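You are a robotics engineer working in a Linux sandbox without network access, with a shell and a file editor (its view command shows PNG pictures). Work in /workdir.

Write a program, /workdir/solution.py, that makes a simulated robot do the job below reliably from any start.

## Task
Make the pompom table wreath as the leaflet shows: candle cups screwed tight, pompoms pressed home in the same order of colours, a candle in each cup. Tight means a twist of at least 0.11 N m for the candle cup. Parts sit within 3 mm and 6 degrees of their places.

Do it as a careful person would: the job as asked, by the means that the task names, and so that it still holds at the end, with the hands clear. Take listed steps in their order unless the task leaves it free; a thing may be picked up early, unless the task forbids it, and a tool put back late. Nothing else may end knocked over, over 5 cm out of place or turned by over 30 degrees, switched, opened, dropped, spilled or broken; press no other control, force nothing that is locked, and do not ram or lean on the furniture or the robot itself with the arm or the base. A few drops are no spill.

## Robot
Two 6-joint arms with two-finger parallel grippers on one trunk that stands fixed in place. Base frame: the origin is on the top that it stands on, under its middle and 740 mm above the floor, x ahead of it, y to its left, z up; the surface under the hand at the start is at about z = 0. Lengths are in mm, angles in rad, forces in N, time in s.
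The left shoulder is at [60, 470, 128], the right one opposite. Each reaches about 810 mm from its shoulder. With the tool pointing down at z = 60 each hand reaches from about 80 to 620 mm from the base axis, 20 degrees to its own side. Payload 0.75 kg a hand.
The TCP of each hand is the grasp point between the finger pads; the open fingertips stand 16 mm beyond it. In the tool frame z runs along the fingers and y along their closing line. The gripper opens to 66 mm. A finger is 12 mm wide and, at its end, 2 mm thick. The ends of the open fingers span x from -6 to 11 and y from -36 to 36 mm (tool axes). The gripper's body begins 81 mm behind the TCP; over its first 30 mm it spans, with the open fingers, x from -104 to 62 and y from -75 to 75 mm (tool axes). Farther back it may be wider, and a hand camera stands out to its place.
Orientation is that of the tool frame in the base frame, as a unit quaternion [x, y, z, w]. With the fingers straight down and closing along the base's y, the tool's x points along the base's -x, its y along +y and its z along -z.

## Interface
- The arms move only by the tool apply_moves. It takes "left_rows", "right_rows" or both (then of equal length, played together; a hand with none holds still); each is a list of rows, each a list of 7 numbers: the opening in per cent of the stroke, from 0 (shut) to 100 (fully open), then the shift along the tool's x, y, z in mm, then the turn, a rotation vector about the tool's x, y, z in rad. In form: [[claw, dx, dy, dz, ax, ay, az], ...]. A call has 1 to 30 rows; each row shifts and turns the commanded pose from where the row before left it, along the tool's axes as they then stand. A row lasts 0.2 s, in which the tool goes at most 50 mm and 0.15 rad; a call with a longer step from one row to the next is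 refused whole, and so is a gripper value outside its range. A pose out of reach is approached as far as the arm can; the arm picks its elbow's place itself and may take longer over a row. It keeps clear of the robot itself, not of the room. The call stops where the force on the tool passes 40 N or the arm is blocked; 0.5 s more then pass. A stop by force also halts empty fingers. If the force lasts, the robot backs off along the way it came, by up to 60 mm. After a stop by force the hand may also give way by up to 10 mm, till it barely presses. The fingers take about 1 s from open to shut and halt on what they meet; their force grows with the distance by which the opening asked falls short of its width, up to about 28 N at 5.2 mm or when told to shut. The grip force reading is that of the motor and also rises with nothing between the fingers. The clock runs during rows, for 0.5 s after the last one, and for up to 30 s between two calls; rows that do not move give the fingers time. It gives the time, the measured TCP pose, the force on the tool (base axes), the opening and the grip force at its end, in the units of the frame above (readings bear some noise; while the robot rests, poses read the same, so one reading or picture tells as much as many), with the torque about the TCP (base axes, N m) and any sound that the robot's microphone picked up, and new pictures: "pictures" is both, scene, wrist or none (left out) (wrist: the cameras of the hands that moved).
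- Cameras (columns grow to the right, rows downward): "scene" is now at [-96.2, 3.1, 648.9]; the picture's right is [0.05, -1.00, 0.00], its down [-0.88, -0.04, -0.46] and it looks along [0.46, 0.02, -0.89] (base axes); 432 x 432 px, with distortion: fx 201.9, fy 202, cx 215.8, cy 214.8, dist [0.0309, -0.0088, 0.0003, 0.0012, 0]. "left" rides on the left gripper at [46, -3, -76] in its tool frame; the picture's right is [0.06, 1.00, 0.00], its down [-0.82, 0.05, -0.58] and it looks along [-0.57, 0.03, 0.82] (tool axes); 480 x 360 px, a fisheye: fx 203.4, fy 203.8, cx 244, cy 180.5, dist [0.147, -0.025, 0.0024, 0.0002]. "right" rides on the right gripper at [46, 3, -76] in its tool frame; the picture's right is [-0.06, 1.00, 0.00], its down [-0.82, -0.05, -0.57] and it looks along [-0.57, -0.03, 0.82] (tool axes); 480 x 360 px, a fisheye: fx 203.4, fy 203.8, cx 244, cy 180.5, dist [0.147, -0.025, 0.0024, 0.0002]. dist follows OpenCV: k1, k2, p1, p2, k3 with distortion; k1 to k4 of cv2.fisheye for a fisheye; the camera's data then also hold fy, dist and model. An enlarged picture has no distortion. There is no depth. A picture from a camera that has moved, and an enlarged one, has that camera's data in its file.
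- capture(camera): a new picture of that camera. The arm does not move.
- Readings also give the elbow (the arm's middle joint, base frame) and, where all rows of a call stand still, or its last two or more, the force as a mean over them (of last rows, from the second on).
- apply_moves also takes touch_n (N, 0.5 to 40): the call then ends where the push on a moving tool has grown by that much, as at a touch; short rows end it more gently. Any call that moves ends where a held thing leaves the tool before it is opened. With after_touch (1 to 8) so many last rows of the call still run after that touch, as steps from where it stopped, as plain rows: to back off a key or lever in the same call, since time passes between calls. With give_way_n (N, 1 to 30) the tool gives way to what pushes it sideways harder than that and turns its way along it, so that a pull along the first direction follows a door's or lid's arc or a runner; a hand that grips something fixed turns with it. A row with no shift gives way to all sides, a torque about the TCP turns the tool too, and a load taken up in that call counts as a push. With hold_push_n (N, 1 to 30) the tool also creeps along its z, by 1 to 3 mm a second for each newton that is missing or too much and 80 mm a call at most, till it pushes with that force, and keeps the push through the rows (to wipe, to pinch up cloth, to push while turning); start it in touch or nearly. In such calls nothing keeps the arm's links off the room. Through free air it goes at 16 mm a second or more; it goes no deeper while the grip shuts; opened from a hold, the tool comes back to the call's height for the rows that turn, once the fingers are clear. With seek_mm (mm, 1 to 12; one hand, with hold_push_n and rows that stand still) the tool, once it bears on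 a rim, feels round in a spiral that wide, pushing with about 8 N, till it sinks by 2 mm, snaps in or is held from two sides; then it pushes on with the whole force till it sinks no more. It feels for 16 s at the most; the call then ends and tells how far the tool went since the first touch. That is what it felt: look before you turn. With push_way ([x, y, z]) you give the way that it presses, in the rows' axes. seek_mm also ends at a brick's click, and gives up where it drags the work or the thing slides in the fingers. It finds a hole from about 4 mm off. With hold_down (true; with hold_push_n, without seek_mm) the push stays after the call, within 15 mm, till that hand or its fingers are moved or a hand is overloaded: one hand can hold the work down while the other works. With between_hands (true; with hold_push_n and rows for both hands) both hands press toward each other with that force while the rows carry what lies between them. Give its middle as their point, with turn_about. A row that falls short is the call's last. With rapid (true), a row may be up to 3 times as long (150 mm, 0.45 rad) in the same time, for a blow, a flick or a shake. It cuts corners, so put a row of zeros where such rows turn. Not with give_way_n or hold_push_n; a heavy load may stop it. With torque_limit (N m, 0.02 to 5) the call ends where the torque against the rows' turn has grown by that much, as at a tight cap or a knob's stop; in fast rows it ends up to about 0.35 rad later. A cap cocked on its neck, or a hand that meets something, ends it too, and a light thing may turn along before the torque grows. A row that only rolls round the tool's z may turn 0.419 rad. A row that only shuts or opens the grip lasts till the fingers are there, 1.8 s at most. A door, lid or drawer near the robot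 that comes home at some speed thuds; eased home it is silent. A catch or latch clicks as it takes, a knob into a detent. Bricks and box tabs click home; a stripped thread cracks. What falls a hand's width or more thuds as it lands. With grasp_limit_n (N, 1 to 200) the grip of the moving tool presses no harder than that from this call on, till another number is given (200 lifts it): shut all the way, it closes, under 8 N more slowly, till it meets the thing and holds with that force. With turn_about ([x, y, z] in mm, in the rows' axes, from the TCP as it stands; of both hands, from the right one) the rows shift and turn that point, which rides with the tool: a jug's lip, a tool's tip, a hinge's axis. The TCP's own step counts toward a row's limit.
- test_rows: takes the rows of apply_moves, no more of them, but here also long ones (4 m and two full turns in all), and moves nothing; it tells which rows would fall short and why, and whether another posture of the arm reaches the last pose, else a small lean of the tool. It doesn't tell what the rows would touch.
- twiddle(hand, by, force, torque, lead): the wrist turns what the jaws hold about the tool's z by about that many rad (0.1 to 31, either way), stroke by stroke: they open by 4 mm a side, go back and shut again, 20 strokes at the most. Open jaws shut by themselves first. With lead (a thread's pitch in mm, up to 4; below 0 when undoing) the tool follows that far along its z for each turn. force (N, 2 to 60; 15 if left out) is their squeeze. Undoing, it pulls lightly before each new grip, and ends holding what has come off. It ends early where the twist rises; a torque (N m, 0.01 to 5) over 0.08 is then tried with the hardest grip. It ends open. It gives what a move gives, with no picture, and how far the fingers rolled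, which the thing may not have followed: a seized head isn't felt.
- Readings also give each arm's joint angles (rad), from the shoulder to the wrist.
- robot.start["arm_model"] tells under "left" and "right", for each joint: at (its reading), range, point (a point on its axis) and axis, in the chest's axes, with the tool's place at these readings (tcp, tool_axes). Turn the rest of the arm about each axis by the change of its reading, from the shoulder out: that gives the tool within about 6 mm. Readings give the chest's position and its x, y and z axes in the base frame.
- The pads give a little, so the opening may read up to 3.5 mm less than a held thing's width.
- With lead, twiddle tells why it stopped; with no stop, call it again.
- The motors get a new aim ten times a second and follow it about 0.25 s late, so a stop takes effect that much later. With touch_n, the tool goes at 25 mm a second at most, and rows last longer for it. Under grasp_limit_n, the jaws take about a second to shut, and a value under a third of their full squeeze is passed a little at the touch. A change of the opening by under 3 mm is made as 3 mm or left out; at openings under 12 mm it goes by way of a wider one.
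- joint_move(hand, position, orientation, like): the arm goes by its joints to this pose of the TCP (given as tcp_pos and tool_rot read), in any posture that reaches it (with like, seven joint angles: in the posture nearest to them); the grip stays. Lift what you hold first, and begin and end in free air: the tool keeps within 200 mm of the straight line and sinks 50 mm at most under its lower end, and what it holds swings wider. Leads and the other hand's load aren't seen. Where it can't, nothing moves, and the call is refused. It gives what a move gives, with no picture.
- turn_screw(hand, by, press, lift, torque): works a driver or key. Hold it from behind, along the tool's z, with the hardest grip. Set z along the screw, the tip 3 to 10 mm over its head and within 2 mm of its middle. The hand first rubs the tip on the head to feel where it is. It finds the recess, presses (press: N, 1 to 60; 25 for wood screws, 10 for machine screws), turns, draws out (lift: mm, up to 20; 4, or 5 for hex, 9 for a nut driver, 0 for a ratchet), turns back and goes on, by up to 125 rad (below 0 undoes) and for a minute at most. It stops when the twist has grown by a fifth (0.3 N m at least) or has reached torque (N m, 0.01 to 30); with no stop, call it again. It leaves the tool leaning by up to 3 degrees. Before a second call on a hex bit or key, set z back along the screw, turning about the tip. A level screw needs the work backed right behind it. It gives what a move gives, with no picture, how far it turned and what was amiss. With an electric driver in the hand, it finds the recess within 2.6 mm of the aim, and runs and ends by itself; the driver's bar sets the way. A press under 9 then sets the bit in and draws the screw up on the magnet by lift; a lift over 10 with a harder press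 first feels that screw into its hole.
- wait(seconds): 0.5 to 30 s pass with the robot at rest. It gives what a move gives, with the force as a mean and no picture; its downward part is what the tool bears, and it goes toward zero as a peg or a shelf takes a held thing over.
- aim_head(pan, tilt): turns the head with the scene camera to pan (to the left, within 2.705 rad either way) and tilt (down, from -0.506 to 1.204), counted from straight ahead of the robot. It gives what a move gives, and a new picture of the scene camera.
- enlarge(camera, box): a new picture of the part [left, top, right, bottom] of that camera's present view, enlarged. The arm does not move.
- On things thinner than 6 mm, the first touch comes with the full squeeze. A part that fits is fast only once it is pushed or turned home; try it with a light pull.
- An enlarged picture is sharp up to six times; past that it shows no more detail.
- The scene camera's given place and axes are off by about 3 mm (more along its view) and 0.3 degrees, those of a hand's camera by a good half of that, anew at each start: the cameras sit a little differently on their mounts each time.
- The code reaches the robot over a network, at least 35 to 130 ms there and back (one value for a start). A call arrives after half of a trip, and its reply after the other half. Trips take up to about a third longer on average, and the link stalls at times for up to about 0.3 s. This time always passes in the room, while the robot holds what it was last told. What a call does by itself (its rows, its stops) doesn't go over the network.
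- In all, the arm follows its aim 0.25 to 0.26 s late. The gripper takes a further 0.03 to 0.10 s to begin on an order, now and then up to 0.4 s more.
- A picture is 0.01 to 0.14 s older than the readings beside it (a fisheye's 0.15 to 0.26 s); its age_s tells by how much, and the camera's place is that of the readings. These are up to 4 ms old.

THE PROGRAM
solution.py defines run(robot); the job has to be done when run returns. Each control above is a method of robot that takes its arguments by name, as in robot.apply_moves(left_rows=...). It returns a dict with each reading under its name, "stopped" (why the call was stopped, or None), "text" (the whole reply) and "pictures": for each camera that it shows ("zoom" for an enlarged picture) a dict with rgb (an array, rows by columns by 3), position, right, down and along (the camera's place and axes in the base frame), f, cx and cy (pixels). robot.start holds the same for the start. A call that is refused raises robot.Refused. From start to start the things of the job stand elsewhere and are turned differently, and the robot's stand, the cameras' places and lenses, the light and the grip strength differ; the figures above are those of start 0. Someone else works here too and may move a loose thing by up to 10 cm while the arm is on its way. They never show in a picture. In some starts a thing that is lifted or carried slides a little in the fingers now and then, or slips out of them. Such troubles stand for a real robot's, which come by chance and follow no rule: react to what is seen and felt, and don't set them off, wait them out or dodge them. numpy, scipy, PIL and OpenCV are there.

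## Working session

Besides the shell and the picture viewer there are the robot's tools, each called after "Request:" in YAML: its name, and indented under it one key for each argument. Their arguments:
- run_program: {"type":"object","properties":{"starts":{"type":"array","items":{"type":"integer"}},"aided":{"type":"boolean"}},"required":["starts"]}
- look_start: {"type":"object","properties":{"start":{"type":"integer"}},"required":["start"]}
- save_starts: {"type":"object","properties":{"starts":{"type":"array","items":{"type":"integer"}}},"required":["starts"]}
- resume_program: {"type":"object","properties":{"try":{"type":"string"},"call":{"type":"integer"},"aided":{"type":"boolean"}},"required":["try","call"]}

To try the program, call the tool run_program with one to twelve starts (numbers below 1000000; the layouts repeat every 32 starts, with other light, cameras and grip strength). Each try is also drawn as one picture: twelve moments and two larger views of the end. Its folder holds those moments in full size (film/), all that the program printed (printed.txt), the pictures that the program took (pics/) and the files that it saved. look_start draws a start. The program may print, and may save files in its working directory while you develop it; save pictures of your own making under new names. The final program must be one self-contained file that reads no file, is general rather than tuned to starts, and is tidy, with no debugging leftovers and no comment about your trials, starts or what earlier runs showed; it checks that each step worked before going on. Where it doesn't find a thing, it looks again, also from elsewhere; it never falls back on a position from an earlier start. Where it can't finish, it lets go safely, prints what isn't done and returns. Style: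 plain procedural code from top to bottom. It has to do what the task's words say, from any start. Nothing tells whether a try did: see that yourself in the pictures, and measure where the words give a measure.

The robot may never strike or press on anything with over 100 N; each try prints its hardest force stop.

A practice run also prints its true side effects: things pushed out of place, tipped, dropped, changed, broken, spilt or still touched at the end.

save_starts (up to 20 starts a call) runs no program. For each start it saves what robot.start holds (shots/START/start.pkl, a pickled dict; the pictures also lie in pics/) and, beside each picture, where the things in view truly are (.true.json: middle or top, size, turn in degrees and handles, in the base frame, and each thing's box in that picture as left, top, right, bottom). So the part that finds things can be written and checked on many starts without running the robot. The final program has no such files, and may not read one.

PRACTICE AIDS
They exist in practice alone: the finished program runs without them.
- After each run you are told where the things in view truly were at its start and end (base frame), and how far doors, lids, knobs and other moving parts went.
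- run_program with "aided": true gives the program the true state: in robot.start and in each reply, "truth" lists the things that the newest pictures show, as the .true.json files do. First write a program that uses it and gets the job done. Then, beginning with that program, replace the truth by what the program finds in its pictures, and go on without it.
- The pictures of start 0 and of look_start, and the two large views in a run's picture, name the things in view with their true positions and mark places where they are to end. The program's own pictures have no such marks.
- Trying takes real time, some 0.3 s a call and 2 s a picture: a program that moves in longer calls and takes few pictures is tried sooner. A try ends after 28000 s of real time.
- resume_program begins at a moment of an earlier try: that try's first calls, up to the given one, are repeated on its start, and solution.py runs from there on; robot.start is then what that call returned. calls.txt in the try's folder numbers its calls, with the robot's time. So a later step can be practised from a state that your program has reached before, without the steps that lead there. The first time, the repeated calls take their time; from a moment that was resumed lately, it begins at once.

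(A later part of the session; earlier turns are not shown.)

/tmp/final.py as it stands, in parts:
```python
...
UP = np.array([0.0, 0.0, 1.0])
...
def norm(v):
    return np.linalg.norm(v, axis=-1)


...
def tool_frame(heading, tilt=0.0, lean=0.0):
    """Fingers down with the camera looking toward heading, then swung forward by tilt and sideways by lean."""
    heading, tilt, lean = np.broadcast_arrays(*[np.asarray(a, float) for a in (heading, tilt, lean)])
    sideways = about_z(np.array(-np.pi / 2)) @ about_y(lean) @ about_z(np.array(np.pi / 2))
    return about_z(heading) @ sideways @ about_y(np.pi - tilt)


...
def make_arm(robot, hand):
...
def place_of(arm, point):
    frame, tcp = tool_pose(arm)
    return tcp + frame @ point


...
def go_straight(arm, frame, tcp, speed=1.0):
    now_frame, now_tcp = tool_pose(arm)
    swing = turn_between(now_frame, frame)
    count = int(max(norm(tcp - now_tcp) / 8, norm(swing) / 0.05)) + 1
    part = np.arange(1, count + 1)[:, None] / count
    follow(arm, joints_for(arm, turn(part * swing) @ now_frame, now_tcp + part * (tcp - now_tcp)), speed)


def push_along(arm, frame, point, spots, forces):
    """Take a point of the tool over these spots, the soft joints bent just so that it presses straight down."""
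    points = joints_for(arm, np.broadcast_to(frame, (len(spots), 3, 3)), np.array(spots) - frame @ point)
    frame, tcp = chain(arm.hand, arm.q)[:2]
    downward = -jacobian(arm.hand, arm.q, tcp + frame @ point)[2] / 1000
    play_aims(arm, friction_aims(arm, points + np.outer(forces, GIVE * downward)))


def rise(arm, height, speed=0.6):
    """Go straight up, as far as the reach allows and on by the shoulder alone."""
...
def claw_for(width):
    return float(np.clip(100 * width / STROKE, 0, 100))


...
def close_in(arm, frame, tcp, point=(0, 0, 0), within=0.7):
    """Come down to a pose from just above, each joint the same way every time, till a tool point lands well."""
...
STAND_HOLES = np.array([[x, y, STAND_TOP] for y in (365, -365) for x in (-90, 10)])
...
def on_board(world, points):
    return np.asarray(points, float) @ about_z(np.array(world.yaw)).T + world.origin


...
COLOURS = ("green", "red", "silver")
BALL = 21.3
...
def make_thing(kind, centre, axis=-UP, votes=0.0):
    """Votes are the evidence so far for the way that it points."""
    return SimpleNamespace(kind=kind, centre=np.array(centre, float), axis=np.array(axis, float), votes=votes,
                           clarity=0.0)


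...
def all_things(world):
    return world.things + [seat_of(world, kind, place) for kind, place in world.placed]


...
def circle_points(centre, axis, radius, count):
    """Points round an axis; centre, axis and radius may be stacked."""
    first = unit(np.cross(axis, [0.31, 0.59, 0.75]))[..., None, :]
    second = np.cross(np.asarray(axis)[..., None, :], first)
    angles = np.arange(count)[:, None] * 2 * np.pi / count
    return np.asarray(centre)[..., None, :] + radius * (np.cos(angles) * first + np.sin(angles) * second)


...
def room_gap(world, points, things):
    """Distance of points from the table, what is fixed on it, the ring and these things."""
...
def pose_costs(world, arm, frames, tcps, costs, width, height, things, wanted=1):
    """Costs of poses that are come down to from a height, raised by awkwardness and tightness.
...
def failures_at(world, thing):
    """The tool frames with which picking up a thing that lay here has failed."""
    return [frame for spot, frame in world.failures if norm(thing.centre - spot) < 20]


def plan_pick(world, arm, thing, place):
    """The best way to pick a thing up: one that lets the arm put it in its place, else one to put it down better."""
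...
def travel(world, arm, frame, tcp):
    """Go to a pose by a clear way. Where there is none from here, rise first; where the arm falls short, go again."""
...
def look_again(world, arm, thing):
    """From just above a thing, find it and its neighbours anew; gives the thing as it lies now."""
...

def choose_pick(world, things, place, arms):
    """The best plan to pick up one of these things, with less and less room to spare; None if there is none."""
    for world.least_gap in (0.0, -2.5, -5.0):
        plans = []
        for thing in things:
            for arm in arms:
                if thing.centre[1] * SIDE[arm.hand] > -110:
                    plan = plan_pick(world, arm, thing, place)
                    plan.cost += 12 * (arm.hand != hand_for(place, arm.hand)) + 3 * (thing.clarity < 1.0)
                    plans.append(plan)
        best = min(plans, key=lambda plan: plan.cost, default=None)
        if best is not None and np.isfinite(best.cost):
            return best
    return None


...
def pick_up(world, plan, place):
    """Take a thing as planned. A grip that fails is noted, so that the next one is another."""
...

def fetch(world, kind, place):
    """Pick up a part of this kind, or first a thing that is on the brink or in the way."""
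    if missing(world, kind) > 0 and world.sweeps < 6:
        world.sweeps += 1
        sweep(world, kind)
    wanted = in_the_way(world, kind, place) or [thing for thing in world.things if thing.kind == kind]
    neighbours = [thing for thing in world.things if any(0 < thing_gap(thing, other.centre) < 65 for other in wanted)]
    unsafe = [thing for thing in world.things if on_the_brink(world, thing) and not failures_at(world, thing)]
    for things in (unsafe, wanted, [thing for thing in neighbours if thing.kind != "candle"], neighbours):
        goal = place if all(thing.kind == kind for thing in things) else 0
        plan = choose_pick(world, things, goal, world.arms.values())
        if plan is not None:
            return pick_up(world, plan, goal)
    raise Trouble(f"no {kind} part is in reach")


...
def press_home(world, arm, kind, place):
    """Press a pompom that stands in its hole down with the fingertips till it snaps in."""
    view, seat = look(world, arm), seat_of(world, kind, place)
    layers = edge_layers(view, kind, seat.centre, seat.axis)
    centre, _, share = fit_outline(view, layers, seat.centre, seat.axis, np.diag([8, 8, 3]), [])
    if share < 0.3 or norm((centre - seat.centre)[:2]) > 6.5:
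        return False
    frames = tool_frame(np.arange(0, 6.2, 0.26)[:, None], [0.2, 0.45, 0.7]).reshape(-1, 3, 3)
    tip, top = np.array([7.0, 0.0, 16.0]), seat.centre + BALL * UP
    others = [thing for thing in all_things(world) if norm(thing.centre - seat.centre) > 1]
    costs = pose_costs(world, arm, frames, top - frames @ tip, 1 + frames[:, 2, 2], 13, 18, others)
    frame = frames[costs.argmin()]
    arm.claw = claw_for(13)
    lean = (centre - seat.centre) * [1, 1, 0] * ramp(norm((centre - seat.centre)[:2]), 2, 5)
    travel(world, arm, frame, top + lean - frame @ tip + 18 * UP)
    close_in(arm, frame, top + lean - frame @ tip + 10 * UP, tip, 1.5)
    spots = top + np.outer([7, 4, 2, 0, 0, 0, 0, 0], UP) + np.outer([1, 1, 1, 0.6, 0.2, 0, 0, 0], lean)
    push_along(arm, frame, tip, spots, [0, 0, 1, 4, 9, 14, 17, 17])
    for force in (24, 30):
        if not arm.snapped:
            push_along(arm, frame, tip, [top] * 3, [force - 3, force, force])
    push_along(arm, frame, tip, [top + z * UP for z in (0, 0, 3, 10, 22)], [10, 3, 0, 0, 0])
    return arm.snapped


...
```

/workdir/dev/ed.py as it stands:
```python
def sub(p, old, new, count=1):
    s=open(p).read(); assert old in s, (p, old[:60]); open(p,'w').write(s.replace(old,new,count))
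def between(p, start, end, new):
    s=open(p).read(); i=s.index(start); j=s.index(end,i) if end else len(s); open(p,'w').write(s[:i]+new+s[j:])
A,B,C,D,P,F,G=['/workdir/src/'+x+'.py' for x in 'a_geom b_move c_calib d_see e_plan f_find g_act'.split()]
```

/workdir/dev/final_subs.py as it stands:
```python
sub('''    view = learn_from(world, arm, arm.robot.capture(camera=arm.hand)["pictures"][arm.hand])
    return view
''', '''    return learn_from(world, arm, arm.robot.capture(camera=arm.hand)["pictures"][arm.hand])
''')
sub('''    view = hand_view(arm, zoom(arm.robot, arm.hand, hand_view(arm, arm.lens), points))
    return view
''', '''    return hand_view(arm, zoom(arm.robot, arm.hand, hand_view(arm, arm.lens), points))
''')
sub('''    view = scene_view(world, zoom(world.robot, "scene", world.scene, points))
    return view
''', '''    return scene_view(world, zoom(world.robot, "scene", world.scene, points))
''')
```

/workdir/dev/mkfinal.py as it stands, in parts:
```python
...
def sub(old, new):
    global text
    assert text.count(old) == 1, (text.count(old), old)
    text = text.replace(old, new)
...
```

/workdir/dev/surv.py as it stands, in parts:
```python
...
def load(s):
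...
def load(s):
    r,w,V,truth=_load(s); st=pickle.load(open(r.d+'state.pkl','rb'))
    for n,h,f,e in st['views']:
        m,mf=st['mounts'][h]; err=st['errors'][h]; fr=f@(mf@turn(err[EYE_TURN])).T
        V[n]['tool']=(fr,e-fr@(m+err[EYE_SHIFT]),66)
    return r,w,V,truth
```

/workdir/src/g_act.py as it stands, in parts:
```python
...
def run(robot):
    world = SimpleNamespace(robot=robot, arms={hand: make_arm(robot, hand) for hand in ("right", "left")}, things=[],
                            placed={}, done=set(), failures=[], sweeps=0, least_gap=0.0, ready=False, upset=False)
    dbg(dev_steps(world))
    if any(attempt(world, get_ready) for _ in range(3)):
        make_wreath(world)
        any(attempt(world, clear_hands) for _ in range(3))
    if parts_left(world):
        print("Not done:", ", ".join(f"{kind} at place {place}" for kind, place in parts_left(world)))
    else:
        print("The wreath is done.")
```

Request:
run_program:
  starts: [1012,1013,1014,1015,1016,1017,1018,1019,1020,1021]
  aided: false

```text
start 1012: the program ran to its end; ended at 1461 s after 866 calls; force stops 0; side effects: none; picture: runs/024_start1012/film.png
truly, at the start (base frame, mm): battery candle middle [294.0, 385.0, 72.0], turned -90.0 degrees; battery candle middle [394.0, 385.0, 72.0], turned -90.0 degrees; battery candle middle [294.0, -345.0, 72.0], turned -90.0 degrees; battery candle middle [394.0, -345.0, 72.0], turned -90.0 degrees; candle cup middle [504.0, 310.0, 25.0], turned -90.0 degrees; candle cup middle [500.0, 206.0, 25.0], turned 9.0 degrees; candle cup middle [479.0, -180.0, 25.0], turned -143.0 degrees; candle cup middle [539.0, -253.0, 25.0], turned -78.0 degrees; wreath pompom middle [237.0, 333.0, 34.0], turned 179.0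 degrees; wreath pompom middle [473.0, -269.0, 31.0], turned 106.0 degrees; wreath pompom middle [216.0, 233.0, 31.0], turned 59.0 degrees; wreath pompom middle [332.0, -144.0, 34.0], turned 102.0 degrees; wreath pompom middle [419.0, 225.0, 42.0], turned -90.0 degrees; wreath pompom middle [230.0, -317.0, 31.0], turned 146.0 degrees; wreath pompom middle [417.0, 334.0, 33.0], turned 167.0 degrees; wreath pompom middle [269.0, -185.0, 42.0], turned -90.0 degrees
truly, at the end (base frame, mm): battery candle middle [466.0, 102.0, 105.0], turned -122.0 degrees; battery candle middle [299.0, 108.0, 105.0], turned -137.0 degrees; battery candle middle [293.0, -59.0, 105.0], turned -54.0 degrees; battery candle middle [460.0, -65.0, 105.0], turned -83.0 degrees; candle cup middle [300.0, 108.0, 47.0], turned -157.0 degrees; candle cup middle [466.0, 102.0, 47.0], turned 14.0 degrees; candle cup middle [460.0, -65.0, 47.0], turned -150.0 degrees; candle cup middle [294.0, -59.0, 47.0], turned -41.0 degrees; wreath pompom middle [273.0, 70.0, 46.0], turned 0.0 degrees; wreath pompom middle [331.0, -86.0, 46.0], turned -150.0 degrees; wreath pompom middle [429.0, 129.0, 46.0], turned -130.0 degrees; wreath pompom middle [487.0, -28.0, 46.0], turned -74.0 degrees; wreath pompom middle [384.0, 139.0, 46.0], turned -108.0 degrees; wreath pompom middle [262.0, 25.0, 46.0], turned 171.0 degrees; wreath pompom middle [498.0, 17.0, 46.0], turned 96.0 degrees; wreath pompom middle [376.0, -97.0, 46.0], turned -101.0 degrees
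Taking stock again: the cup part isn't where it was seen
The wreath is done.

start 1013: the program ran to its end; ended at 1443 s after 897 calls; force stops 0; side effects: none; picture: runs/024_start1013/film.png
truly, at the start (base frame, mm): battery candle middle [294.0, 385.0, 72.0], turned -90.0 degrees; battery candle middle [394.0, 385.0, 72.0], turned -90.0 degrees; battery candle middle [294.0, -345.0, 72.0], turned -90.0 degrees; battery candle middle [394.0, -345.0, 72.0], turned -90.0 degrees; candle cup middle [486.0, 373.0, 25.0], turned -88.0 degrees; candle cup middle [504.0, 225.0, 25.0], turned -90.0 degrees; candle cup middle [476.0, -194.0, 25.0], turned -25.0 degrees; wreath pompom middle [217.0, 282.0, 30.0], turned -152.0 degrees; wreath pompom middle [269.0, -260.0, 42.0], turned -90.0 degrees; wreath pompom middle [269.0, 225.0, 42.0], turned -90.0 degrees; wreath pompom middle [344.0, -185.0, 42.0], turned -90.0 degrees; wreath pompom middle [419.0, 225.0, 42.0], turned -90.0 degrees; wreath pompom middle [409.0, -403.0, 30.0], turned 141.0 degrees; wreath pompom middle [459.0, 434.0, 30.0], turned -140.0 degrees; wreath pompom middle [269.0, -185.0, 42.0], turned -90.0 degrees; wreath pompom middle [304.0, -409.0, 30.0], turned 133.0 degrees
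truly, at the end (base frame, mm): battery candle middle [465.0, 102.0, 105.0], turned -128.0 degrees; battery candle middle [298.0, 103.0, 105.0], turned -138.0 degrees; battery candle middle [297.0, -64.0, 105.0], turned -42.0 degrees; battery candle middle [464.0, -65.0, 105.0], turned -79.0 degrees; candle cup middle [465.0, 102.0, 47.0], turned -101.0 degrees; candle cup middle [298.0, 103.0, 47.0], turned 0.0 degrees; candle cup middle [464.0, -65.0, 47.0], turned -22.0 degrees; candle cup middle [297.0, -64.0, 47.0], turned 158.0 degrees; wreath pompom middle [426.0, 128.0, 46.0], turned 145.0 degrees; wreath pompom middle [490.0, -27.0, 46.0], turned -12.0 degrees; wreath pompom middle [272.0, 65.0, 46.0], turned 167.0 degrees; wreath pompom middle [335.0, -90.0, 46.0], turned -87.0 degrees; wreath pompom middle [381.0, 137.0, 46.0], turned -108.0 degrees; wreath pompom middle [499.0, 19.0, 46.0], turned 79.0 degrees; wreath pompom middle [263.0, 19.0, 46.0], turned 43.0 degrees; wreath pompom middle [380.0, -99.0, 46.0], turned 161.0 degrees
Taking stock again: stopped in row 7 (left hand): the held thing left the tool; the commanded pose is now the measured one
Taking stock again: the silver part isn't where it was seen
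Taking stock again: the silver part isn't where it was seen
The wreath is done.

start 1014: the program ran to its end; ended at 1467 s after 906 calls; force stops 0; side effects: none; picture: runs/024_start1014/film.png
truly, at the start (base frame, mm): battery candle middle [294.0, 385.0, 72.0], turned -90.0 degrees; battery candle middle [394.0, 385.0, 72.0], turned -90.0 degrees; battery candle middle [294.0, -345.0, 72.0], turned -90.0 degrees; battery candle middle [394.0, -345.0, 72.0], turned -90.0 degrees; candle cup middle [348.0, 453.0, 25.0], turned 177.0 degrees; candle cup middle [504.0, 225.0, 25.0], turned -90.0 degrees; candle cup middle [515.0, -182.0, 25.0], turned 132.0 degrees; candle cup middle [552.0, -322.0, 25.0], turned -92.0 degrees; wreath pompom middle [344.0, 300.0, 42.0], turned -90.0 degrees; wreath pompom middle [269.0, -260.0, 42.0], turned -90.0 degrees; wreath pompom middle [230.0, 227.0, 30.0], turned 18.0 degrees; wreath pompom middle [344.0, -185.0, 42.0], turned -90.0 degrees; wreath pompom middle [419.0, 225.0, 42.0], turned -90.0 degrees; wreath pompom middle [318.0, -390.0, 30.0], turned 85.0 degrees; wreath pompom middle [207.0, 406.0, 31.0], turned 143.0 degrees; wreath pompom middle [269.0, -185.0, 42.0], turned -90.0 degrees
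truly, at the end (base frame, mm): battery candle middle [467.0, 101.0, 105.0], turned -54.0 degrees; battery candle middle [300.0, 104.0, 105.0], turned -131.0 degrees; battery candle middle [298.0, -63.0, 105.0], turned -54.0 degrees; battery candle middle [465.0, -66.0, 105.0], turned -83.0 degrees; candle cup middle [465.0, -66.0, 47.0], turned 179.0 degrees; candle cup middle [467.0, 101.0, 47.0], turned -89.0 degrees; candle cup middle [298.0, -63.0, 47.0], turned 161.0 degrees; candle cup middle [300.0, 104.0, 47.0], turned -10.0 degrees; wreath pompom middle [429.0, 128.0, 46.0], turned -155.0 degrees; wreath pompom middle [491.0, -28.0, 46.0], turned -24.0 degrees; wreath pompom middle [274.0, 66.0, 46.0], turned 118.0 degrees; wreath pompom middle [336.0, -89.0, 46.0], turned -104.0 degrees; wreath pompom middle [384.0, 137.0, 46.0], turned -12.0 degrees; wreath pompom middle [501.0, 17.0, 46.0], turned -159.0 degrees; wreath pompom middle [265.0, 21.0, 46.0], turned 13.0 degrees; wreath pompom middle [381.0, -99.0, 46.0], turned -103.0 degrees
Taking stock again: the arm finds no way to a pose
Taking stock again: the red part isn't where it was seen
The wreath is done.

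start 1015: the program ran to its end; ended at 1431 s after 836 calls; force stops 0; side effects: none; picture: runs/024_start1015/film.png
truly, at the start (base frame, mm): battery candle middle [294.0, 385.0, 72.0], turned -90.0 degrees; battery candle middle [394.0, 385.0, 72.0], turned -90.0 degrees; battery candle middle [294.0, -345.0, 72.0], turned -90.0 degrees; battery candle middle [394.0, -345.0, 72.0], turned -90.0 degrees; candle cup middle [526.0, 294.0, 25.0], turned -101.0 degrees; candle cup middle [507.0, 194.0, 25.0], turned -97.0 degrees; candle cup middle [504.0, -185.0, 25.0], turned -90.0 degrees; candle cup middle [498.0, -236.0, 25.0], turned 63.0 degrees; wreath pompom middle [349.0, 335.0, 39.0], turned -97.0 degrees; wreath pompom middle [241.0, -373.0, 31.0], turned 82.0 degrees; wreath pompom middle [118.0, 261.0, 18.0], turned -58.0 degrees; wreath pompom middle [344.0, -185.0, 42.0], turned -90.0 degrees; wreath pompom middle [419.0, 225.0, 42.0], turned -90.0 degrees; wreath pompom middle [419.0, -260.0, 42.0], turned -90.0 degrees; wreath pompom middle [281.0, 438.0, 31.0], turned 28.0 degrees; wreath pompom middle [226.0, -172.0, 30.0], turned -78.0 degrees
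truly, at the end (base frame, mm): battery candle middle [462.0, 101.0, 105.0], turned -126.0 degrees; battery candle middle [296.0, 102.0, 105.0], turned -137.0 degrees; battery candle middle [295.0, -65.0, 105.0], turned -51.0 degrees; battery candle middle [462.0, -66.0, 105.0], turned -84.0 degrees; candle cup middle [296.0, 101.0, 47.0], turned 3.0 degrees; candle cup middle [463.0, 101.0, 47.0], turned -96.0 degrees; candle cup middle [462.0, -66.0, 47.0], turned -82.0 degrees; candle cup middle [295.0, -65.0, 47.0], turned 105.0 degrees; wreath pompom middle [488.0, -28.0, 46.0], turned -88.0 degrees; wreath pompom middle [334.0, -91.0, 46.0], turned -127.0 degrees; wreath pompom middle [424.0, 127.0, 46.0], turned -125.0 degrees; wreath pompom middle [270.0, 63.0, 46.0], turned -36.0 degrees; wreath pompom middle [379.0, 136.0, 46.0], turned -19.0 degrees; wreath pompom middle [379.0, -100.0, 46.0], turned -57.0 degrees; wreath pompom middle [497.0, 17.0, 46.0], turned 91.0 degrees; wreath pompom middle [261.0, 18.0, 46.0], turned -86.0 degrees
The wreath is done.

start 1016: the program ran to its end; ended at 1759 s after 1103 calls; force stops 0; side effects: none; picture: runs/024_start1016/film.png
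truly, at the start (base frame, mm): battery candle middle [294.0, 385.0, 72.0], turned -90.0 degrees; battery candle middle [394.0, 385.0, 72.0], turned -90.0 degrees; battery candle middle [294.0, -345.0, 72.0], turned -90.0 degrees; battery candle middle [394.0, -345.0, 72.0], turned -90.0 degrees; candle cup middle [522.0, 418.0, 25.0], turned -22.0 degrees; candle cup middle [504.0, 225.0, 25.0], turned -90.0 degrees; candle cup middle [472.0, -187.0, 25.0], turned 6.0 degrees; candle cup middle [513.0, -352.0, 25.0], turned -132.0 degrees; wreath pompom middle [229.0, 417.0, 30.0], turned 20.0 degrees; wreath pompom middle [235.0, -377.0, 30.0], turned -27.0 degrees; wreath pompom middle [269.0, 225.0, 42.0], turned -90.0 degrees; wreath pompom middle [344.0, -185.0, 42.0], turned -90.0 degrees; wreath pompom middle [419.0, 225.0, 42.0], turned -90.0 degrees; wreath pompom middle [453.0, -376.0, 30.0], turned -118.0 degrees; wreath pompom middle [531.0, 310.0, 30.0], turned 115.0 degrees; wreath pompom middle [269.0, -185.0, 42.0], turned -90.0 degrees
truly, at the end (base frame, mm): battery candle middle [464.0, 103.0, 105.0], turned -60.0 degrees; battery candle middle [297.0, 105.0, 105.0], turned -137.0 degrees; battery candle middle [296.0, -62.0, 105.0], turned -59.0 degrees; battery candle middle [462.0, -64.0, 105.0], turned -89.0 degrees; candle cup middle [297.0, 105.0, 47.0], turned -70.0 degrees; candle cup middle [464.0, 103.0, 47.0], turned -91.0 degrees; candle cup middle [463.0, -64.0, 47.0], turned 13.0 degrees; candle cup middle [296.0, -62.0, 47.0], turned -81.0 degrees; wreath pompom middle [488.0, -26.0, 46.0], turned 30.0 degrees; wreath pompom middle [334.0, -88.0, 46.0], turned -85.0 degrees; wreath pompom middle [426.0, 129.0, 46.0], turned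 -102.0 degrees; wreath pompom middle [271.0, 67.0, 46.0], turned -85.0 degrees; wreath pompom middle [381.0, 139.0, 46.0], turned -113.0 degrees; wreath pompom middle [262.0, 22.0, 46.0], turned -95.0 degrees; wreath pompom middle [498.0, 20.0, 46.0], turned 88.0 degrees; wreath pompom middle [379.0, -97.0, 46.0], turned 162.0 degrees
Taking stock again: the arm finds no way to a pose
Taking stock again: the green part didn't go home
The wreath is done.

start 1017: the program ran to its end; ended at 1524 s after 933 calls; force stops 0; side effects: none; picture: runs/024_start1017/film.png
truly, at the start (base frame, mm): battery candle middle [294.0, 385.0, 72.0], turned -90.0 degrees; battery candle middle [394.0, 385.0, 72.0], turned -90.0 degrees; battery candle middle [294.0, -345.0, 72.0], turned -90.0 degrees; battery candle middle [394.0, -345.0, 72.0], turned -90.0 degrees; candle cup middle [541.0, 295.0, 25.0], turned 137.0 degrees; candle cup middle [504.0, 225.0, 25.0], turned -90.0 degrees; candle cup middle [489.0, -190.0, 25.0], turned 133.0 degrees; candle cup middle [563.0, -337.0, 25.0], turned -27.0 degrees; wreath pompom middle [507.0, 289.0, 36.0], turned -19.0 degrees; wreath pompom middle [269.0, -260.0, 42.0], turned -90.0 degrees; wreath pompom middle [231.0, 230.0, 30.0], turned -21.0 degrees; wreath pompom middle [344.0, -185.0, 42.0], turned -90.0 degrees; wreath pompom middle [419.0, 225.0, 42.0], turned -90.0 degrees; wreath pompom middle [485.0, -325.0, 31.0], turned 72.0 degrees; wreath pompom middle [219.0, 340.0, 31.0], turned 149.0 degrees; wreath pompom middle [72.0, -170.0, 18.0], turned 61.0 degrees
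truly, at the end (base frame, mm): battery candle middle [466.0, 103.0, 105.0], turned -128.0 degrees; battery candle middle [299.0, 104.0, 105.0], turned -137.0 degrees; battery candle middle [299.0, -63.0, 105.0], turned -54.0 degrees; battery candle middle [466.0, -64.0, 105.0], turned -81.0 degrees; candle cup middle [466.0, -63.0, 47.0], turned -13.0 degrees; candle cup middle [466.0, 104.0, 47.0], turned -128.0 degrees; candle cup middle [299.0, 104.0, 47.0], turned -145.0 degrees; candle cup middle [299.0, -63.0, 47.0], turned 30.0 degrees; wreath pompom middle [428.0, 129.0, 46.0], turned 69.0 degrees; wreath pompom middle [492.0, -25.0, 46.0], turned -32.0 degrees; wreath pompom middle [274.0, 66.0, 46.0], turned 33.0 degrees; wreath pompom middle [337.0, -89.0, 46.0], turned -107.0 degrees; wreath pompom middle [383.0, 138.0, 46.0], turned -18.0 degrees; wreath pompom middle [265.0, 20.0, 46.0], turned -117.0 degrees; wreath pompom middle [501.0, 20.0, 46.0], turned 128.0 degrees; wreath pompom middle [383.0, -98.0, 46.0], turned 178.0 degrees
Taking stock again: the place for the cup part isn't where it was
Taking stock again: the place for the red part isn't where it was
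The wreath is done.

start 1018: the program ran to its end; ended at 1528 s after 951 calls; force stops 0; side effects: none; picture: runs/024_start1018/film.png
truly, at the start (base frame, mm): battery candle middle [294.0, 385.0, 72.0], turned -90.0 degrees; battery candle middle [394.0, 385.0, 72.0], turned -90.0 degrees; battery candle middle [294.0, -345.0, 72.0], turned -90.0 degrees; battery candle middle [394.0, -345.0, 72.0], turned -90.0 degrees; candle cup middle [530.0, 324.0, 25.0], turned 142.0 degrees; candle cup middle [504.0, 225.0, 25.0], turned -90.0 degrees; candle cup middle [504.0, -185.0, 25.0], turned -90.0 degrees; candle cup middle [559.0, -235.0, 25.0], turned -90.0 degrees; wreath pompom middle [386.0, 434.0, 31.0], turned -100.0 degrees; wreath pompom middle [235.0, -287.0, 30.0], turned 180.0 degrees; wreath pompom middle [209.0, 228.0, 31.0], turned 123.0 degrees; wreath pompom middle [344.0, -185.0, 42.0], turned -90.0 degrees; wreath pompom middle [419.0, 225.0, 42.0], turned -90.0 degrees; wreath pompom middle [419.0, -260.0, 42.0], turned -90.0 degrees; wreath pompom middle [479.0, 422.0, 31.0], turned -98.0 degrees; wreath pompom middle [269.0, -185.0, 42.0], turned -90.0 degrees
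truly, at the end (base frame, mm): battery candle middle [467.0, 103.0, 105.0], turned -126.0 degrees; battery candle middle [299.0, 107.0, 105.0], turned -137.0 degrees; battery candle middle [296.0, -61.0, 105.0], turned -59.0 degrees; battery candle middle [463.0, -64.0, 105.0], turned -88.0 degrees; candle cup middle [300.0, 106.0, 47.0], turned -122.0 degrees; candle cup middle [467.0, 103.0, 47.0], turned -91.0 degrees; candle cup middle [296.0, -60.0, 47.0], turned -61.0 degrees; candle cup middle [463.0, -64.0, 47.0], turned -74.0 degrees; wreath pompom middle [273.0, 69.0, 46.0], turned 120.0 degrees; wreath pompom middle [489.0, -26.0, 46.0], turned -119.0 degrees; wreath pompom middle [429.0, 129.0, 46.0], turned 155.0 degrees; wreath pompom middle [334.0, -87.0, 46.0], turned -105.0 degrees; wreath pompom middle [384.0, 139.0, 46.0], turned -110.0 degrees; wreath pompom middle [263.0, 24.0, 46.0], turned 66.0 degrees; wreath pompom middle [499.0, 19.0, 46.0], turned 126.0 degrees; wreath pompom middle [379.0, -97.0, 46.0], turned -99.0 degrees
Taking stock again: stopped in row 4 (left hand): the held thing left the tool; the commanded pose is now the measured one
The wreath is done.

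start 1019: the program ran to its end; ended at 1023 s after 736 calls; force stops 0; side effects: none; picture: runs/024_start1019/film.png
truly, at the start (base frame, mm): battery candle middle [294.0, 385.0, 72.0], turned -90.0 degrees; battery candle middle [394.0, 385.0, 72.0], turned -90.0 degrees; battery candle middle [294.0, -345.0, 72.0], turned -90.0 degrees; battery candle middle [394.0, -345.0, 72.0], turned -90.0 degrees; candle cup middle [364.0, 444.0, 25.0], turned -164.0 degrees; candle cup middle [504.0, 225.0, 25.0], turned -90.0 degrees; candle cup middle [504.0, -185.0, 25.0], turned -90.0 degrees; candle cup middle [603.0, -234.0, 16.0], turned 90.0 degrees; wreath pompom middle [271.0, 332.0, 35.0], turned 85.0 degrees; wreath pompom middle [423.0, -401.0, 31.0], turned 95.0 degrees; wreath pompom middle [263.0, 186.0, 30.0], turned -28.0 degrees; wreath pompom middle [344.0, -185.0, 42.0], turned -90.0 degrees; wreath pompom middle [419.0, 225.0, 42.0], turned -90.0 degrees; wreath pompom middle [272.0, -519.0, 18.0], turned 121.0 degrees; wreath pompom middle [551.0, 293.0, 31.0], turned 14.0 degrees; wreath pompom middle [269.0, -185.0, 42.0], turned -90.0 degrees
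truly, at the end (base frame, mm): battery candle middle [294.0, 385.0, 72.0], turned -90.0 degrees; battery candle middle [394.0, 385.0, 72.0], turned -90.0 degrees; battery candle middle [294.0, -345.0, 72.0], turned -90.0 degrees; battery candle middle [394.0, -345.0, 72.0], turned -90.0 degrees; candle cup middle [298.0, 101.0, 47.0], turned 109.0 degrees; candle cup middle [465.0, 101.0, 47.0], turned -124.0 degrees; candle cup middle [298.0, -66.0, 47.0], turned -61.0 degrees; candle cup middle [465.0, -66.0, 47.0], turned 154.0 degrees; wreath pompom middle [273.0, 63.0, 46.0], turned 95.0 degrees; wreath pompom middle [491.0, -27.0, 46.0], turned 167.0 degrees; wreath pompom middle [427.0, 127.0, 46.0], turned 167.0 degrees; wreath pompom middle [336.0, -91.0, 46.0], turned -78.0 degrees; wreath pompom middle [382.0, 136.0, 46.0], turned -10.0 degrees; wreath pompom middle [264.0, 18.0, 46.0], turned 50.0 degrees; wreath pompom middle [560.0, 295.0, 31.0], turned 14.0 degrees; wreath pompom middle [382.0, -100.0, 46.0], turned 169.0 degrees
Taking stock again: the hand is blocked
Taking stock again: no red part is in reach
Taking stock again: no red part is in reach
Taking stock again: no red part is in reach
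Taking stock again: no red part is in reach
Taking stock again: no red part is in reach
Taking stock again: no red part is in reach
Taking stock again: no red part is in reach
Taking stock again: no red part is in reach
Taking stock again: no red part is in reach
Taking stock again: no red part is in reach
Taking stock again: no red part is in reach
Taking stock again: no red part is in reach
Not done: red at place 0, silver at place 1, silver at place 5, silver at place 9, silver at place 13, candle at place 2, candle at place 6, candle at place 10, candle at place 14

start 1020: the program ran to its end; ended at 1331 s after 839 calls; force stops 0; side effects: none; picture: runs/024_start1020/film.png
truly, at the start (base frame, mm): battery candle middle [294.0, 385.0, 72.0], turned -90.0 degrees; battery candle middle [394.0, 385.0, 72.0], turned -90.0 degrees; battery candle middle [294.0, -345.0, 72.0], turned -90.0 degrees; battery candle middle [394.0, -345.0, 72.0], turned -90.0 degrees; candle cup middle [451.0, 368.0, 25.0], turned 177.0 degrees; candle cup middle [504.0, 225.0, 25.0], turned -90.0 degrees; candle cup middle [483.0, -191.0, 25.0], turned 106.0 degrees; candle cup middle [552.0, -251.0, 25.0], turned 143.0 degrees; wreath pompom middle [221.0, 403.0, 30.0], turned -94.0 degrees; wreath pompom middle [269.0, -260.0, 42.0], turned -90.0 degrees; wreath pompom middle [234.0, 207.0, 30.0], turned -42.0 degrees; wreath pompom middle [344.0, -185.0, 42.0], turned -90.0 degrees; wreath pompom middle [458.0, 202.0, 34.0], turned -17.0 degrees; wreath pompom middle [467.0, -397.0, 31.0], turned -163.0 degrees; wreath pompom middle [208.0, 316.0, 31.0], turned 79.0 degrees; wreath pompom middle [269.0, -185.0, 42.0], turned -90.0 degrees
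truly, at the end (base frame, mm): battery candle middle [464.0, 101.0, 105.0], turned -55.0 degrees; battery candle middle [297.0, 102.0, 105.0], turned -137.0 degrees; battery candle middle [296.0, -65.0, 105.0], turned -54.0 degrees; battery candle middle [462.0, -66.0, 105.0], turned -84.0 degrees; candle cup middle [297.0, 102.0, 47.0], turned 151.0 degrees; candle cup middle [464.0, 101.0, 47.0], turned -95.0 degrees; candle cup middle [463.0, -66.0, 47.0], turned -17.0 degrees; candle cup middle [296.0, -65.0, 47.0], turned 37.0 degrees; wreath pompom middle [426.0, 127.0, 46.0], turned 104.0 degrees; wreath pompom middle [489.0, -28.0, 46.0], turned -16.0 degrees; wreath pompom middle [271.0, 64.0, 46.0], turned -159.0 degrees; wreath pompom middle [334.0, -91.0, 46.0], turned -117.0 degrees; wreath pompom middle [498.0, 17.0, 46.0], turned 62.0 degrees; wreath pompom middle [262.0, 19.0, 46.0], turned 149.0 degrees; wreath pompom middle [381.0, 136.0, 46.0], turned 103.0 degrees; wreath pompom middle [379.0, -100.0, 46.0], turned 162.0 degrees
The wreath is done.

start 1021: the program ran to its end; ended at 1505 s after 915 calls; force stops 0; side effects: none; picture: runs/024_start1021/film.png
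truly, at the start (base frame, mm): battery candle middle [294.0, 385.0, 72.0], turned -90.0 degrees; battery candle middle [394.0, 385.0, 72.0], turned -90.0 degrees; battery candle middle [294.0, -345.0, 72.0], turned -90.0 degrees; battery candle middle [394.0, -345.0, 72.0], turned -90.0 degrees; candle cup middle [533.0, 393.0, 25.0], turned -84.0 degrees; candle cup middle [504.0, 225.0, 25.0], turned -90.0 degrees; candle cup middle [523.0, -163.0, 25.0], turned -11.0 degrees; candle cup middle [559.0, -229.0, 25.0], turned -180.0 degrees; wreath pompom middle [221.0, 361.0, 31.0], turned -170.0 degrees; wreath pompom middle [228.0, -403.0, 31.0], turned -144.0 degrees; wreath pompom middle [269.0, 225.0, 42.0], turned -90.0 degrees; wreath pompom middle [344.0, -185.0, 42.0], turned -90.0 degrees; wreath pompom middle [419.0, 225.0, 42.0], turned -90.0 degrees; wreath pompom middle [369.0, -417.0, 31.0], turned 162.0 degrees; wreath pompom middle [508.0, 365.0, 31.0], turned -1.0 degrees; wreath pompom middle [215.0, -182.0, 31.0], turned -162.0 degrees
truly, at the end (base frame, mm): battery candle middle [465.0, 102.0, 105.0], turned -59.0 degrees; battery candle middle [298.0, 107.0, 105.0], turned -137.0 degrees; battery candle middle [293.0, -60.0, 105.0], turned -54.0 degrees; battery candle middle [460.0, -65.0, 105.0], turned -81.0 degrees; candle cup middle [298.0, 107.0, 47.0], turned 71.0 degrees; candle cup middle [465.0, 102.0, 47.0], turned -91.0 degrees; candle cup middle [293.0, -60.0, 47.0], turned 19.0 degrees; candle cup middle [460.0, -65.0, 47.0], turned -152.0 degrees; wreath pompom middle [271.0, 69.0, 46.0], turned -43.0 degrees; wreath pompom middle [486.0, -28.0, 46.0], turned -146.0 degrees; wreath pompom middle [427.0, 128.0, 46.0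], turned -99.0 degrees; wreath pompom middle [330.0, -87.0, 46.0], turned -77.0 degrees; wreath pompom middle [382.0, 139.0, 46.0], turned -25.0 degrees; wreath pompom middle [497.0, 17.0, 46.0], turned 176.0 degrees; wreath pompom middle [261.0, 24.0, 46.0], turned 117.0 degrees; wreath pompom middle [375.0, -97.0, 46.0], turned 138.0 degrees
Taking stock again: stopped in row 4 (right hand): the held thing left the tool; the commanded pose is now the measured one
The wreath is done.
```

```bash
cd /workdir; python - <<'EOF'
import re,glob
d='/workdir/runs/024_start1019'
names=[l.split()[3] for l in open(d+'/calls.txt')]
s=''.join('e' if n=='enlarge' else '.' for n in names)
print([m.start()+1 for m in re.finditer('e{10,}',s)])
p=sorted(glob.glob(d+'/pics/*.png'),key=lambda p:int(p.split('/')[-1].split('_')[0]))
print(' '.join(x.split('/')[-1][:-4] for x in p[:26]))
print(' '.join(x.split('/')[-1][:-4] for x in p if 560<int(x.split('/')[-1].split('_')[0])<650))
EOF
sed -n '535,575p' runs/024_start1019/calls.txt | tr '\n' ';'
```

```text
[6, 581]
000_scene 000_left 000_right 005_scene 006_zoom 007_zoom 008_zoom 009_zoom 010_zoom 011_zoom 012_zoom 013_zoom 014_zoom 015_zoom 016_zoom 017_zoom 018_zoom 019_zoom 020_zoom 024_right 028_right 032_right 036_right 039_right 044_left 048_left
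565_left 566_zoom 573_zoom 576_left 586_left 595_right 596_zoom 604_zoom 607_right 619_right 629_left 630_zoom 636_zoom 637_zoom 638_zoom 639_zoom 640_zoom 641_zoom 642_zoom 643_zoom 644_zoom 645_zoom 646_zoom 647_zoom 648_zoom
535 870.9 s apply_moves;536 873.1 s apply_moves;537 874.7 s apply_moves;538 879.3 s apply_moves;539 883.6 s apply_moves;540 884.7 s wait;541 884.8 s capture;542 885.2 s enlarge;543 887.7 s apply_moves;544 889.3 s apply_moves;545 891.0 s apply_moves;546 892.6 s apply_moves;547 893.9 s apply_moves;548 896.6 s apply_moves;549 900.9 s apply_moves;550 901.0 s enlarge;551 903.2 s apply_moves;552 904.3 s wait;553 904.4 s capture;554 906.4 s apply_moves;555 908.0 s apply_moves;556 909.6 s apply_moves;557 911.2 s apply_moves;558 913.0 s apply_moves;559 914.8 s apply_moves;560 916.5 s apply_moves;561 917.5 s apply_moves;562 918.9 s apply_moves;563 920.0 s wait;564 920.0 s capture;565 922.0 s apply_moves;566 923.5 s apply_moves;567 925.1 s apply_moves;568 926.7 s apply_moves;569 928.9 s apply_moves;570 930.5 s apply_moves;571 936.9 s apply_moves;572 940.0 s apply_moves;573 941.0 s wait;574 941.1 s capture;575 941.5 s enlarge;
```

```bash
cd /workdir && python - <<'EOF'
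from PIL import Image
d='/workdir/runs/024_start1019/pics/'
ims=[Image.open(d+n+'.png').convert('RGB') for n in ('629_left','630_zoom','646_zoom')]
ims=[i.resize((int(i.width*420/i.height),420)) for i in ims]
s=Image.new('RGB',(sum(i.width for i in ims),420)); x=0
for i in ims: s.paste(i,(x,0)); x+=i.width
s.save('v/m.png')
EOF
sed -n '576,582p' runs/024_start1019/calls.txt | tr '\n' ';'; grep -h "PICK left red(1[5-9]\|PICK left red(2" runs/0{19,21}_start*/dbg.txt | head -5; ls -d runs/*_start27 runs/*_start59 runs/*_start91 2>/dev/null
```

```text
576 944.7 s apply_moves;577 946.5 s apply_moves;578 948.1 s apply_moves;579 950.7 s apply_moves;580 953.5 s apply_moves;581 953.5 s enlarge;582 953.6 s enlarge;[538] PICK left red(156.8,301.0,30.2 T92/177 c1.8) 8.704 False 104.0 0.199 0.0
[663] PICK left red(180.2,126.9,30.2 T60/117 c1.8) 7.373 False 64.0 0.605 0.0
[503] PICK left red(18.7,422.6,30.3 T92/7 c2.0) 9.049 False -88.0 -0.605 0.0
runs/013_start27
runs/016_start27
runs/017_start27
```

View /workdir/v/m.png

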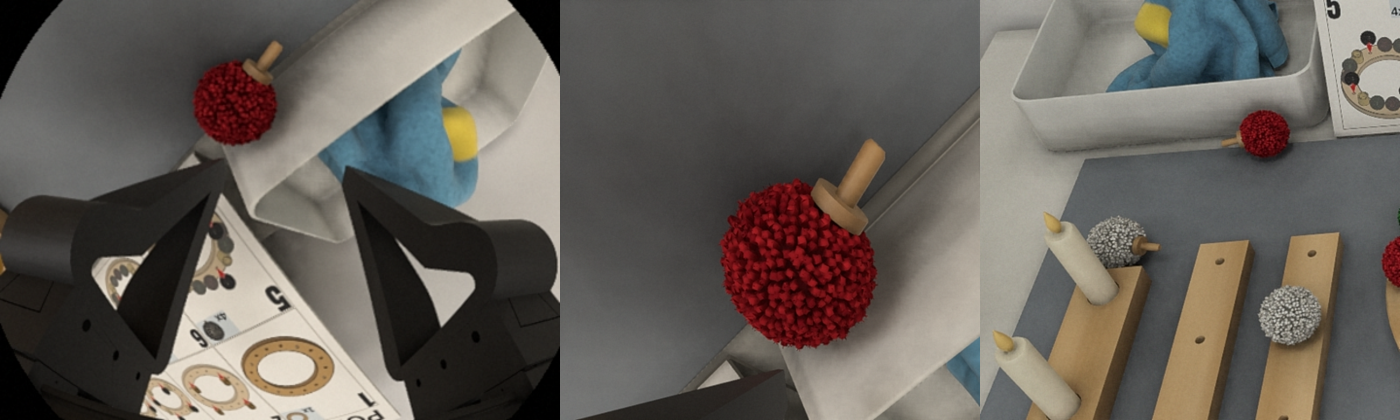

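```bash
cd /workdir && cat > dev/t20.py <<'EOF'
import pickle, time, sys, glob
def dbg(*a): pass
def keep(*a): pass
exec("".join(open(p).read() for p in sorted(glob.glob('/workdir/src/*.py'))))
start = pickle.load(open('/workdir/shots/27/start.pkl', 'rb'))
robot = SimpleNamespace(start=start)
def mkworld(things):
    w = SimpleNamespace(robot=robot, arms={h: make_arm(robot, h) for h in ('right', 'left')}, things=[], placed={}, done=set(), failures=[], least_gap=0.0,
                        origin=np.array([381., 18, 0]), yaw=0.0, ring=np.array([381., 18, 0]))
    for a in w.arms.values(): a.parked = True
    w.things = [make_thing(k, on_board(w, c), a) for k, c, a in things]
    return w
def best_gap(w, arm, thing):
    for g in (3.0, 0.0, -2.5, -5.0):
        w.least_gap = g
        p = plan_pick(w, arm, thing, 0)
        if np.isfinite(p.cost): return f"{g:+.0f}/s{p.load.axis[1]:+.2f}"
    return '   none '
if __name__ == '__main__':
  for sides in ([0, 0.2, -0.2, 0.4, -0.4, 0.65, -0.65], [0, 0.2, -0.2, 0.4, -0.4, 0.65, -0.65, 0.9, -0.9], [0, 0.2, -0.2, 0.4, -0.4, 0.65, -0.65, 0.9, -0.9, 1.1, -1.1]):
    SIDEWAYS = sides
    print(max(sides))
    for x, y in ((170, 269), (175, 269), (180, 269), (180, 400), (180, 100)):
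        row = []; t = time.time()
        for az in (90, 110, 135, 180, 250, 270):
            w = mkworld([('red', [x, y, 30.3], [np.cos(np.radians(az)), np.sin(np.radians(az)), 0])])
            row.append(best_gap(w, w.arms['left'], w.things[0]))
        print(x, y, *row, round(time.time() - t))
EOF
python dev/t20.py
```

```text
0.65
170 269    none  -5/s+0.61 +3/s+0.61 +3/s+0.00 -5/s+0.61    none  9
175 269    none     none  +0/s+0.61 +3/s+0.00    none     none  12
180 269    none     none  -2/s-0.61 +0/s+0.00    none     none  14
180 400    none     none  -2/s-0.61 +0/s+0.00    none     none  15
180 100 -2/s-0.61 +0/s+0.61 +3/s+0.39 +3/s-0.20 +0/s-0.61 -2/s-0.61 6
0.9
170 269 -5/s-0.78 +0/s-0.78 +3/s+0.61 +3/s+0.00 +0/s+0.78 -5/s+0.78 14
175 269    none  -2/s-0.78 +0/s+0.61 +3/s+0.00 -2/s+0.78    none  16
180 269    none  -5/s+0.78 -2/s-0.61 +0/s+0.00 -5/s-0.78    none  17
180 400    none  -5/s+0.78 -2/s-0.61 +0/s+0.00 -5/s-0.78    none  19
180 100 +0/s-0.78 +3/s+0.78 +3/s+0.39 +3/s-0.20 +3/s-0.78 +0/s-0.78 4
1.1
170 269 -2/s+0.89 +3/s+0.89 +3/s+0.61 +3/s+0.00 +3/s-0.89 -2/s+0.89 12
175 269 -5/s+0.89 +0/s+0.89 +0/s+0.61 +3/s+0.00 +0/s-0.89 -5/s-0.89 18
180 269 -5/s+0.89 -2/s-0.89 -2/s-0.61 +0/s+0.00 -2/s+0.89 -5/s-0.89 20
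180 400 -5/s+0.89 -2/s-0.89 -2/s-0.61 +0/s+0.00 -2/s-0.89 -5/s-0.89 21
180 100 +3/s-0.89 +3/s+0.78 +3/s+0.39 +3/s-0.20 +3/s-0.78 +3/s-0.89 4
```

```bash
cd /workdir && cp -r src src_old6 && cat > /tmp/e7.py <<'EOF'
exec(open('dev/ed.py').read())
sub(G, '''

def choose_pick(world, things, place, arms):''', '''# The fingertips' corner that presses on a pompom's top, how far open they are then, and the tool frames to choose from.
FINGERTIP, PRESS_WIDTH = np.array([7.0, 0.0, 16.0]), 13.0
PRESS_FRAMES = tool_frame(np.arange(0, 6.2, 0.26)[:, None], [0.2, 0.45, 0.7]).reshape(-1, 3, 3)


def choose_pick(world, things, place, arms):''')
sub(G, '''def fetch(world, kind, place):
''', '''def headroom(world, spots, things):
    """The free room at a finger's height over these spots."""
    return room_gap(world, spots * [1, 1, 0] + 70 * UP, things)


def cornered(world, thing):
    return thing.kind in COLOURS and headroom(world, thing.centre, []) < BALL + 12


def roll_out(world, thing):
    """Roll a pompom toward the open with the fingertips on its top; tells whether a hand could get there."""
    arm = take_turn(world, "left" if thing.centre[1] > 0 else "right")
    others = [other for other in all_things(world) if other is not thing]
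    ways, angles = circle_points(np.zeros(3), UP, 1.0, 24), np.linspace(-0.2, 0.7, 12)
    way = ways[headroom(world, thing.centre + 12 * ways, others).argmax()]
    track = BALL * (np.outer(angles - angles[0] + np.sin(angles), way) + np.outer(np.cos(angles), UP))
    costs, world.least_gap = 4 * (PRESS_FRAMES[:, :, 1] @ way) ** 2, 0.0
    for spot in thing.centre + track[[0, -1]]:
        costs = pose_costs(world, arm, PRESS_FRAMES, spot - PRESS_FRAMES @ FINGERTIP, costs, PRESS_WIDTH, 65, others, 60)
    if not np.isfinite(costs.min()):
        return False
    frame, planned = PRESS_FRAMES[costs.argmin()], thing.centre
    dbg("ROLL", describe(world, thing), way, costs.min(), frame[:, 2], frame[:, 1])
    arm.claw, world.rolls = claw_for(PRESS_WIDTH), world.rolls + 1
    travel(world, arm, frame, planned + track[0] - frame @ FINGERTIP + 65 * UP)
    centre = look_again(world, arm, thing).centre
    if norm(centre - planned) < 12:
        first, last = centre + track[[0, -1]]
        go_straight(arm, frame, first - frame @ FINGERTIP + 10 * UP, 0.4)
        close_in(arm, frame, first - frame @ FINGERTIP + 6 * UP, FINGERTIP, 1.5)
        push_along(arm, frame, FINGERTIP, [first + 3 * UP, first, first, *(centre + track), last, last + 6 * UP],
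                   [0, 1, 4] + [4] * len(track) + [1, 0])
        dbg("rolled", place_of(arm, FINGERTIP) - last)
        rise(arm, 60)
        world.upset = True
    return True


def fetch(world, kind, place):
''')
sub(G, '''    """Pick up a part of this kind, or first a thing that is on the brink or in the way."""''',
       '''    """Pick up a part of this kind, or first a thing that is on the brink or in the way; or roll one out of a corner."""''')
sub(G, '''        if plan is not None:
            return pick_up(world, plan, goal)
''', '''        hard = plan is None or world.least_gap < 0 or failures_at(world, plan.thing)
        if hard and world.rolls < 6 and any(roll_out(world, thing) for thing in things if cornered(world, thing)):
            return
        if plan is not None:
            return pick_up(world, plan, goal)
''')
between(G, '''    frames = tool_frame(np.arange(0, 6.2, 0.26)[:, None], [0.2, 0.45, 0.7]).reshape(-1, 3, 3)
    tip, top''', '''    lean = (centre - seat.centre)''', '''    tip, top = FINGERTIP, seat.centre + BALL * UP
    others = [thing for thing in all_things(world) if norm(thing.centre - seat.centre) > 1]
    costs = pose_costs(world, arm, PRESS_FRAMES, top - PRESS_FRAMES @ tip, 1 + PRESS_FRAMES[:, 2, 2], PRESS_WIDTH, 18,
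                       others)
    frame = PRESS_FRAMES[costs.argmin()]
    arm.claw = claw_for(PRESS_WIDTH)
''')
sub(G, "failures=[], sweeps=0, least_gap=0.0, ready=False, upset=False)", "failures=[], sweeps=0, rolls=0, least_gap=0.0, ready=False,\n                            upset=False)")
EOF
python /tmp/e7.py && python dev/mkfinal.py /tmp/final.py && grep -n '.\{121,\}' /tmp/final.py | cut -c1-130; cat > dev/t21.py <<'EOF'
exec(open('/workdir/dev/t20.py').read().split("if __name__")[0])
class Stop(Exception): pass
def dbg(*a):
    if a[0] == 'ROLL': raise Stop(f"way{np.round(a[2][:2],1)} c{a[3]:.1f} z{np.round(a[4],1)}")
describe = lambda *a: ''
take_turn = lambda w, h: w.arms[h]
def base(p): return np.array(p, float) - [381, 18, 0]
cases = [[x, y, 30.3] for x, y in ((160, 269), (170, 269), (181, 269), (181, 215), (181, 400), (181, 430))] + [[175, 470, 21.3], [180, 100, 30.3]]
cases += [base([60 + r * np.cos(a), s * (470 + r * np.sin(a)), 21.3]) for r in (112, 125) for a in (0, -0.7, -1.5) for s in (1,)] + [base([72, 20, 21.3]), base([50, -55, 21.3])]
for c in cases:
    w = mkworld([('red', c, [0, 1, 0])] + [('candle', h * [1, 1, 0] + 59 * UP, -UP) for h in STAND_HOLES]); w.rolls = 0
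    g = best_gap(w, w.arms['left' if w.things[0].centre[1] > 0 else 'right'], w.things[0])
    try: r = roll_out(w, w.things[0])
    except Stop as e: r = e
    print(np.round(c), bool(cornered(w, w.things[0])), g, r)
EOF
python dev/t21.py
```

```text
attrs never read set()
2116 lines; longer than 120: 1 max 121
1694:        costs = pose_costs(world, arm, PRESS_FRAMES, spot - PRESS_FRAMES @ FINGERTIP, costs, PRESS_WIDTH, 65, others, 60)
[160. 269.  30.] True -2/s-0.39 way[-1. -0.] c0.0 z[ 0.2  0.  -1. ]
[170. 269.  30.] True    none  way[-1. -0.] c0.0 z[ 0.2  0.  -1. ]
[181. 269.  30.] True    none  False
[181. 215.  30.] True -2/s-0.61 False
[181. 400.  30.] True    none  False
[181. 430.  30.] True    none  False
[175. 470.  21.] True    none  way[-1. -0.] c1.1 z[ 0.4  0.  -0.9]
[180. 100.  30.] False -2/s-0.61 way[-1. -0.] c0.0 z[ 0.4  0.  -0.9]
[-209.  452.   21.] True    none  False
[-235.  380.   21.] True    none  False
[-313.  340.   21.] True    none  False
[-196.  452.   21.] True    none  False
[-225.  371.   21.] True -2/s+0.61 False
[-312.  327.   21.] True +3/s+0.00 False
[-309.    2.   21.] True    none  False
[-331.  -73.   21.] True +3/s+0.61 False
```

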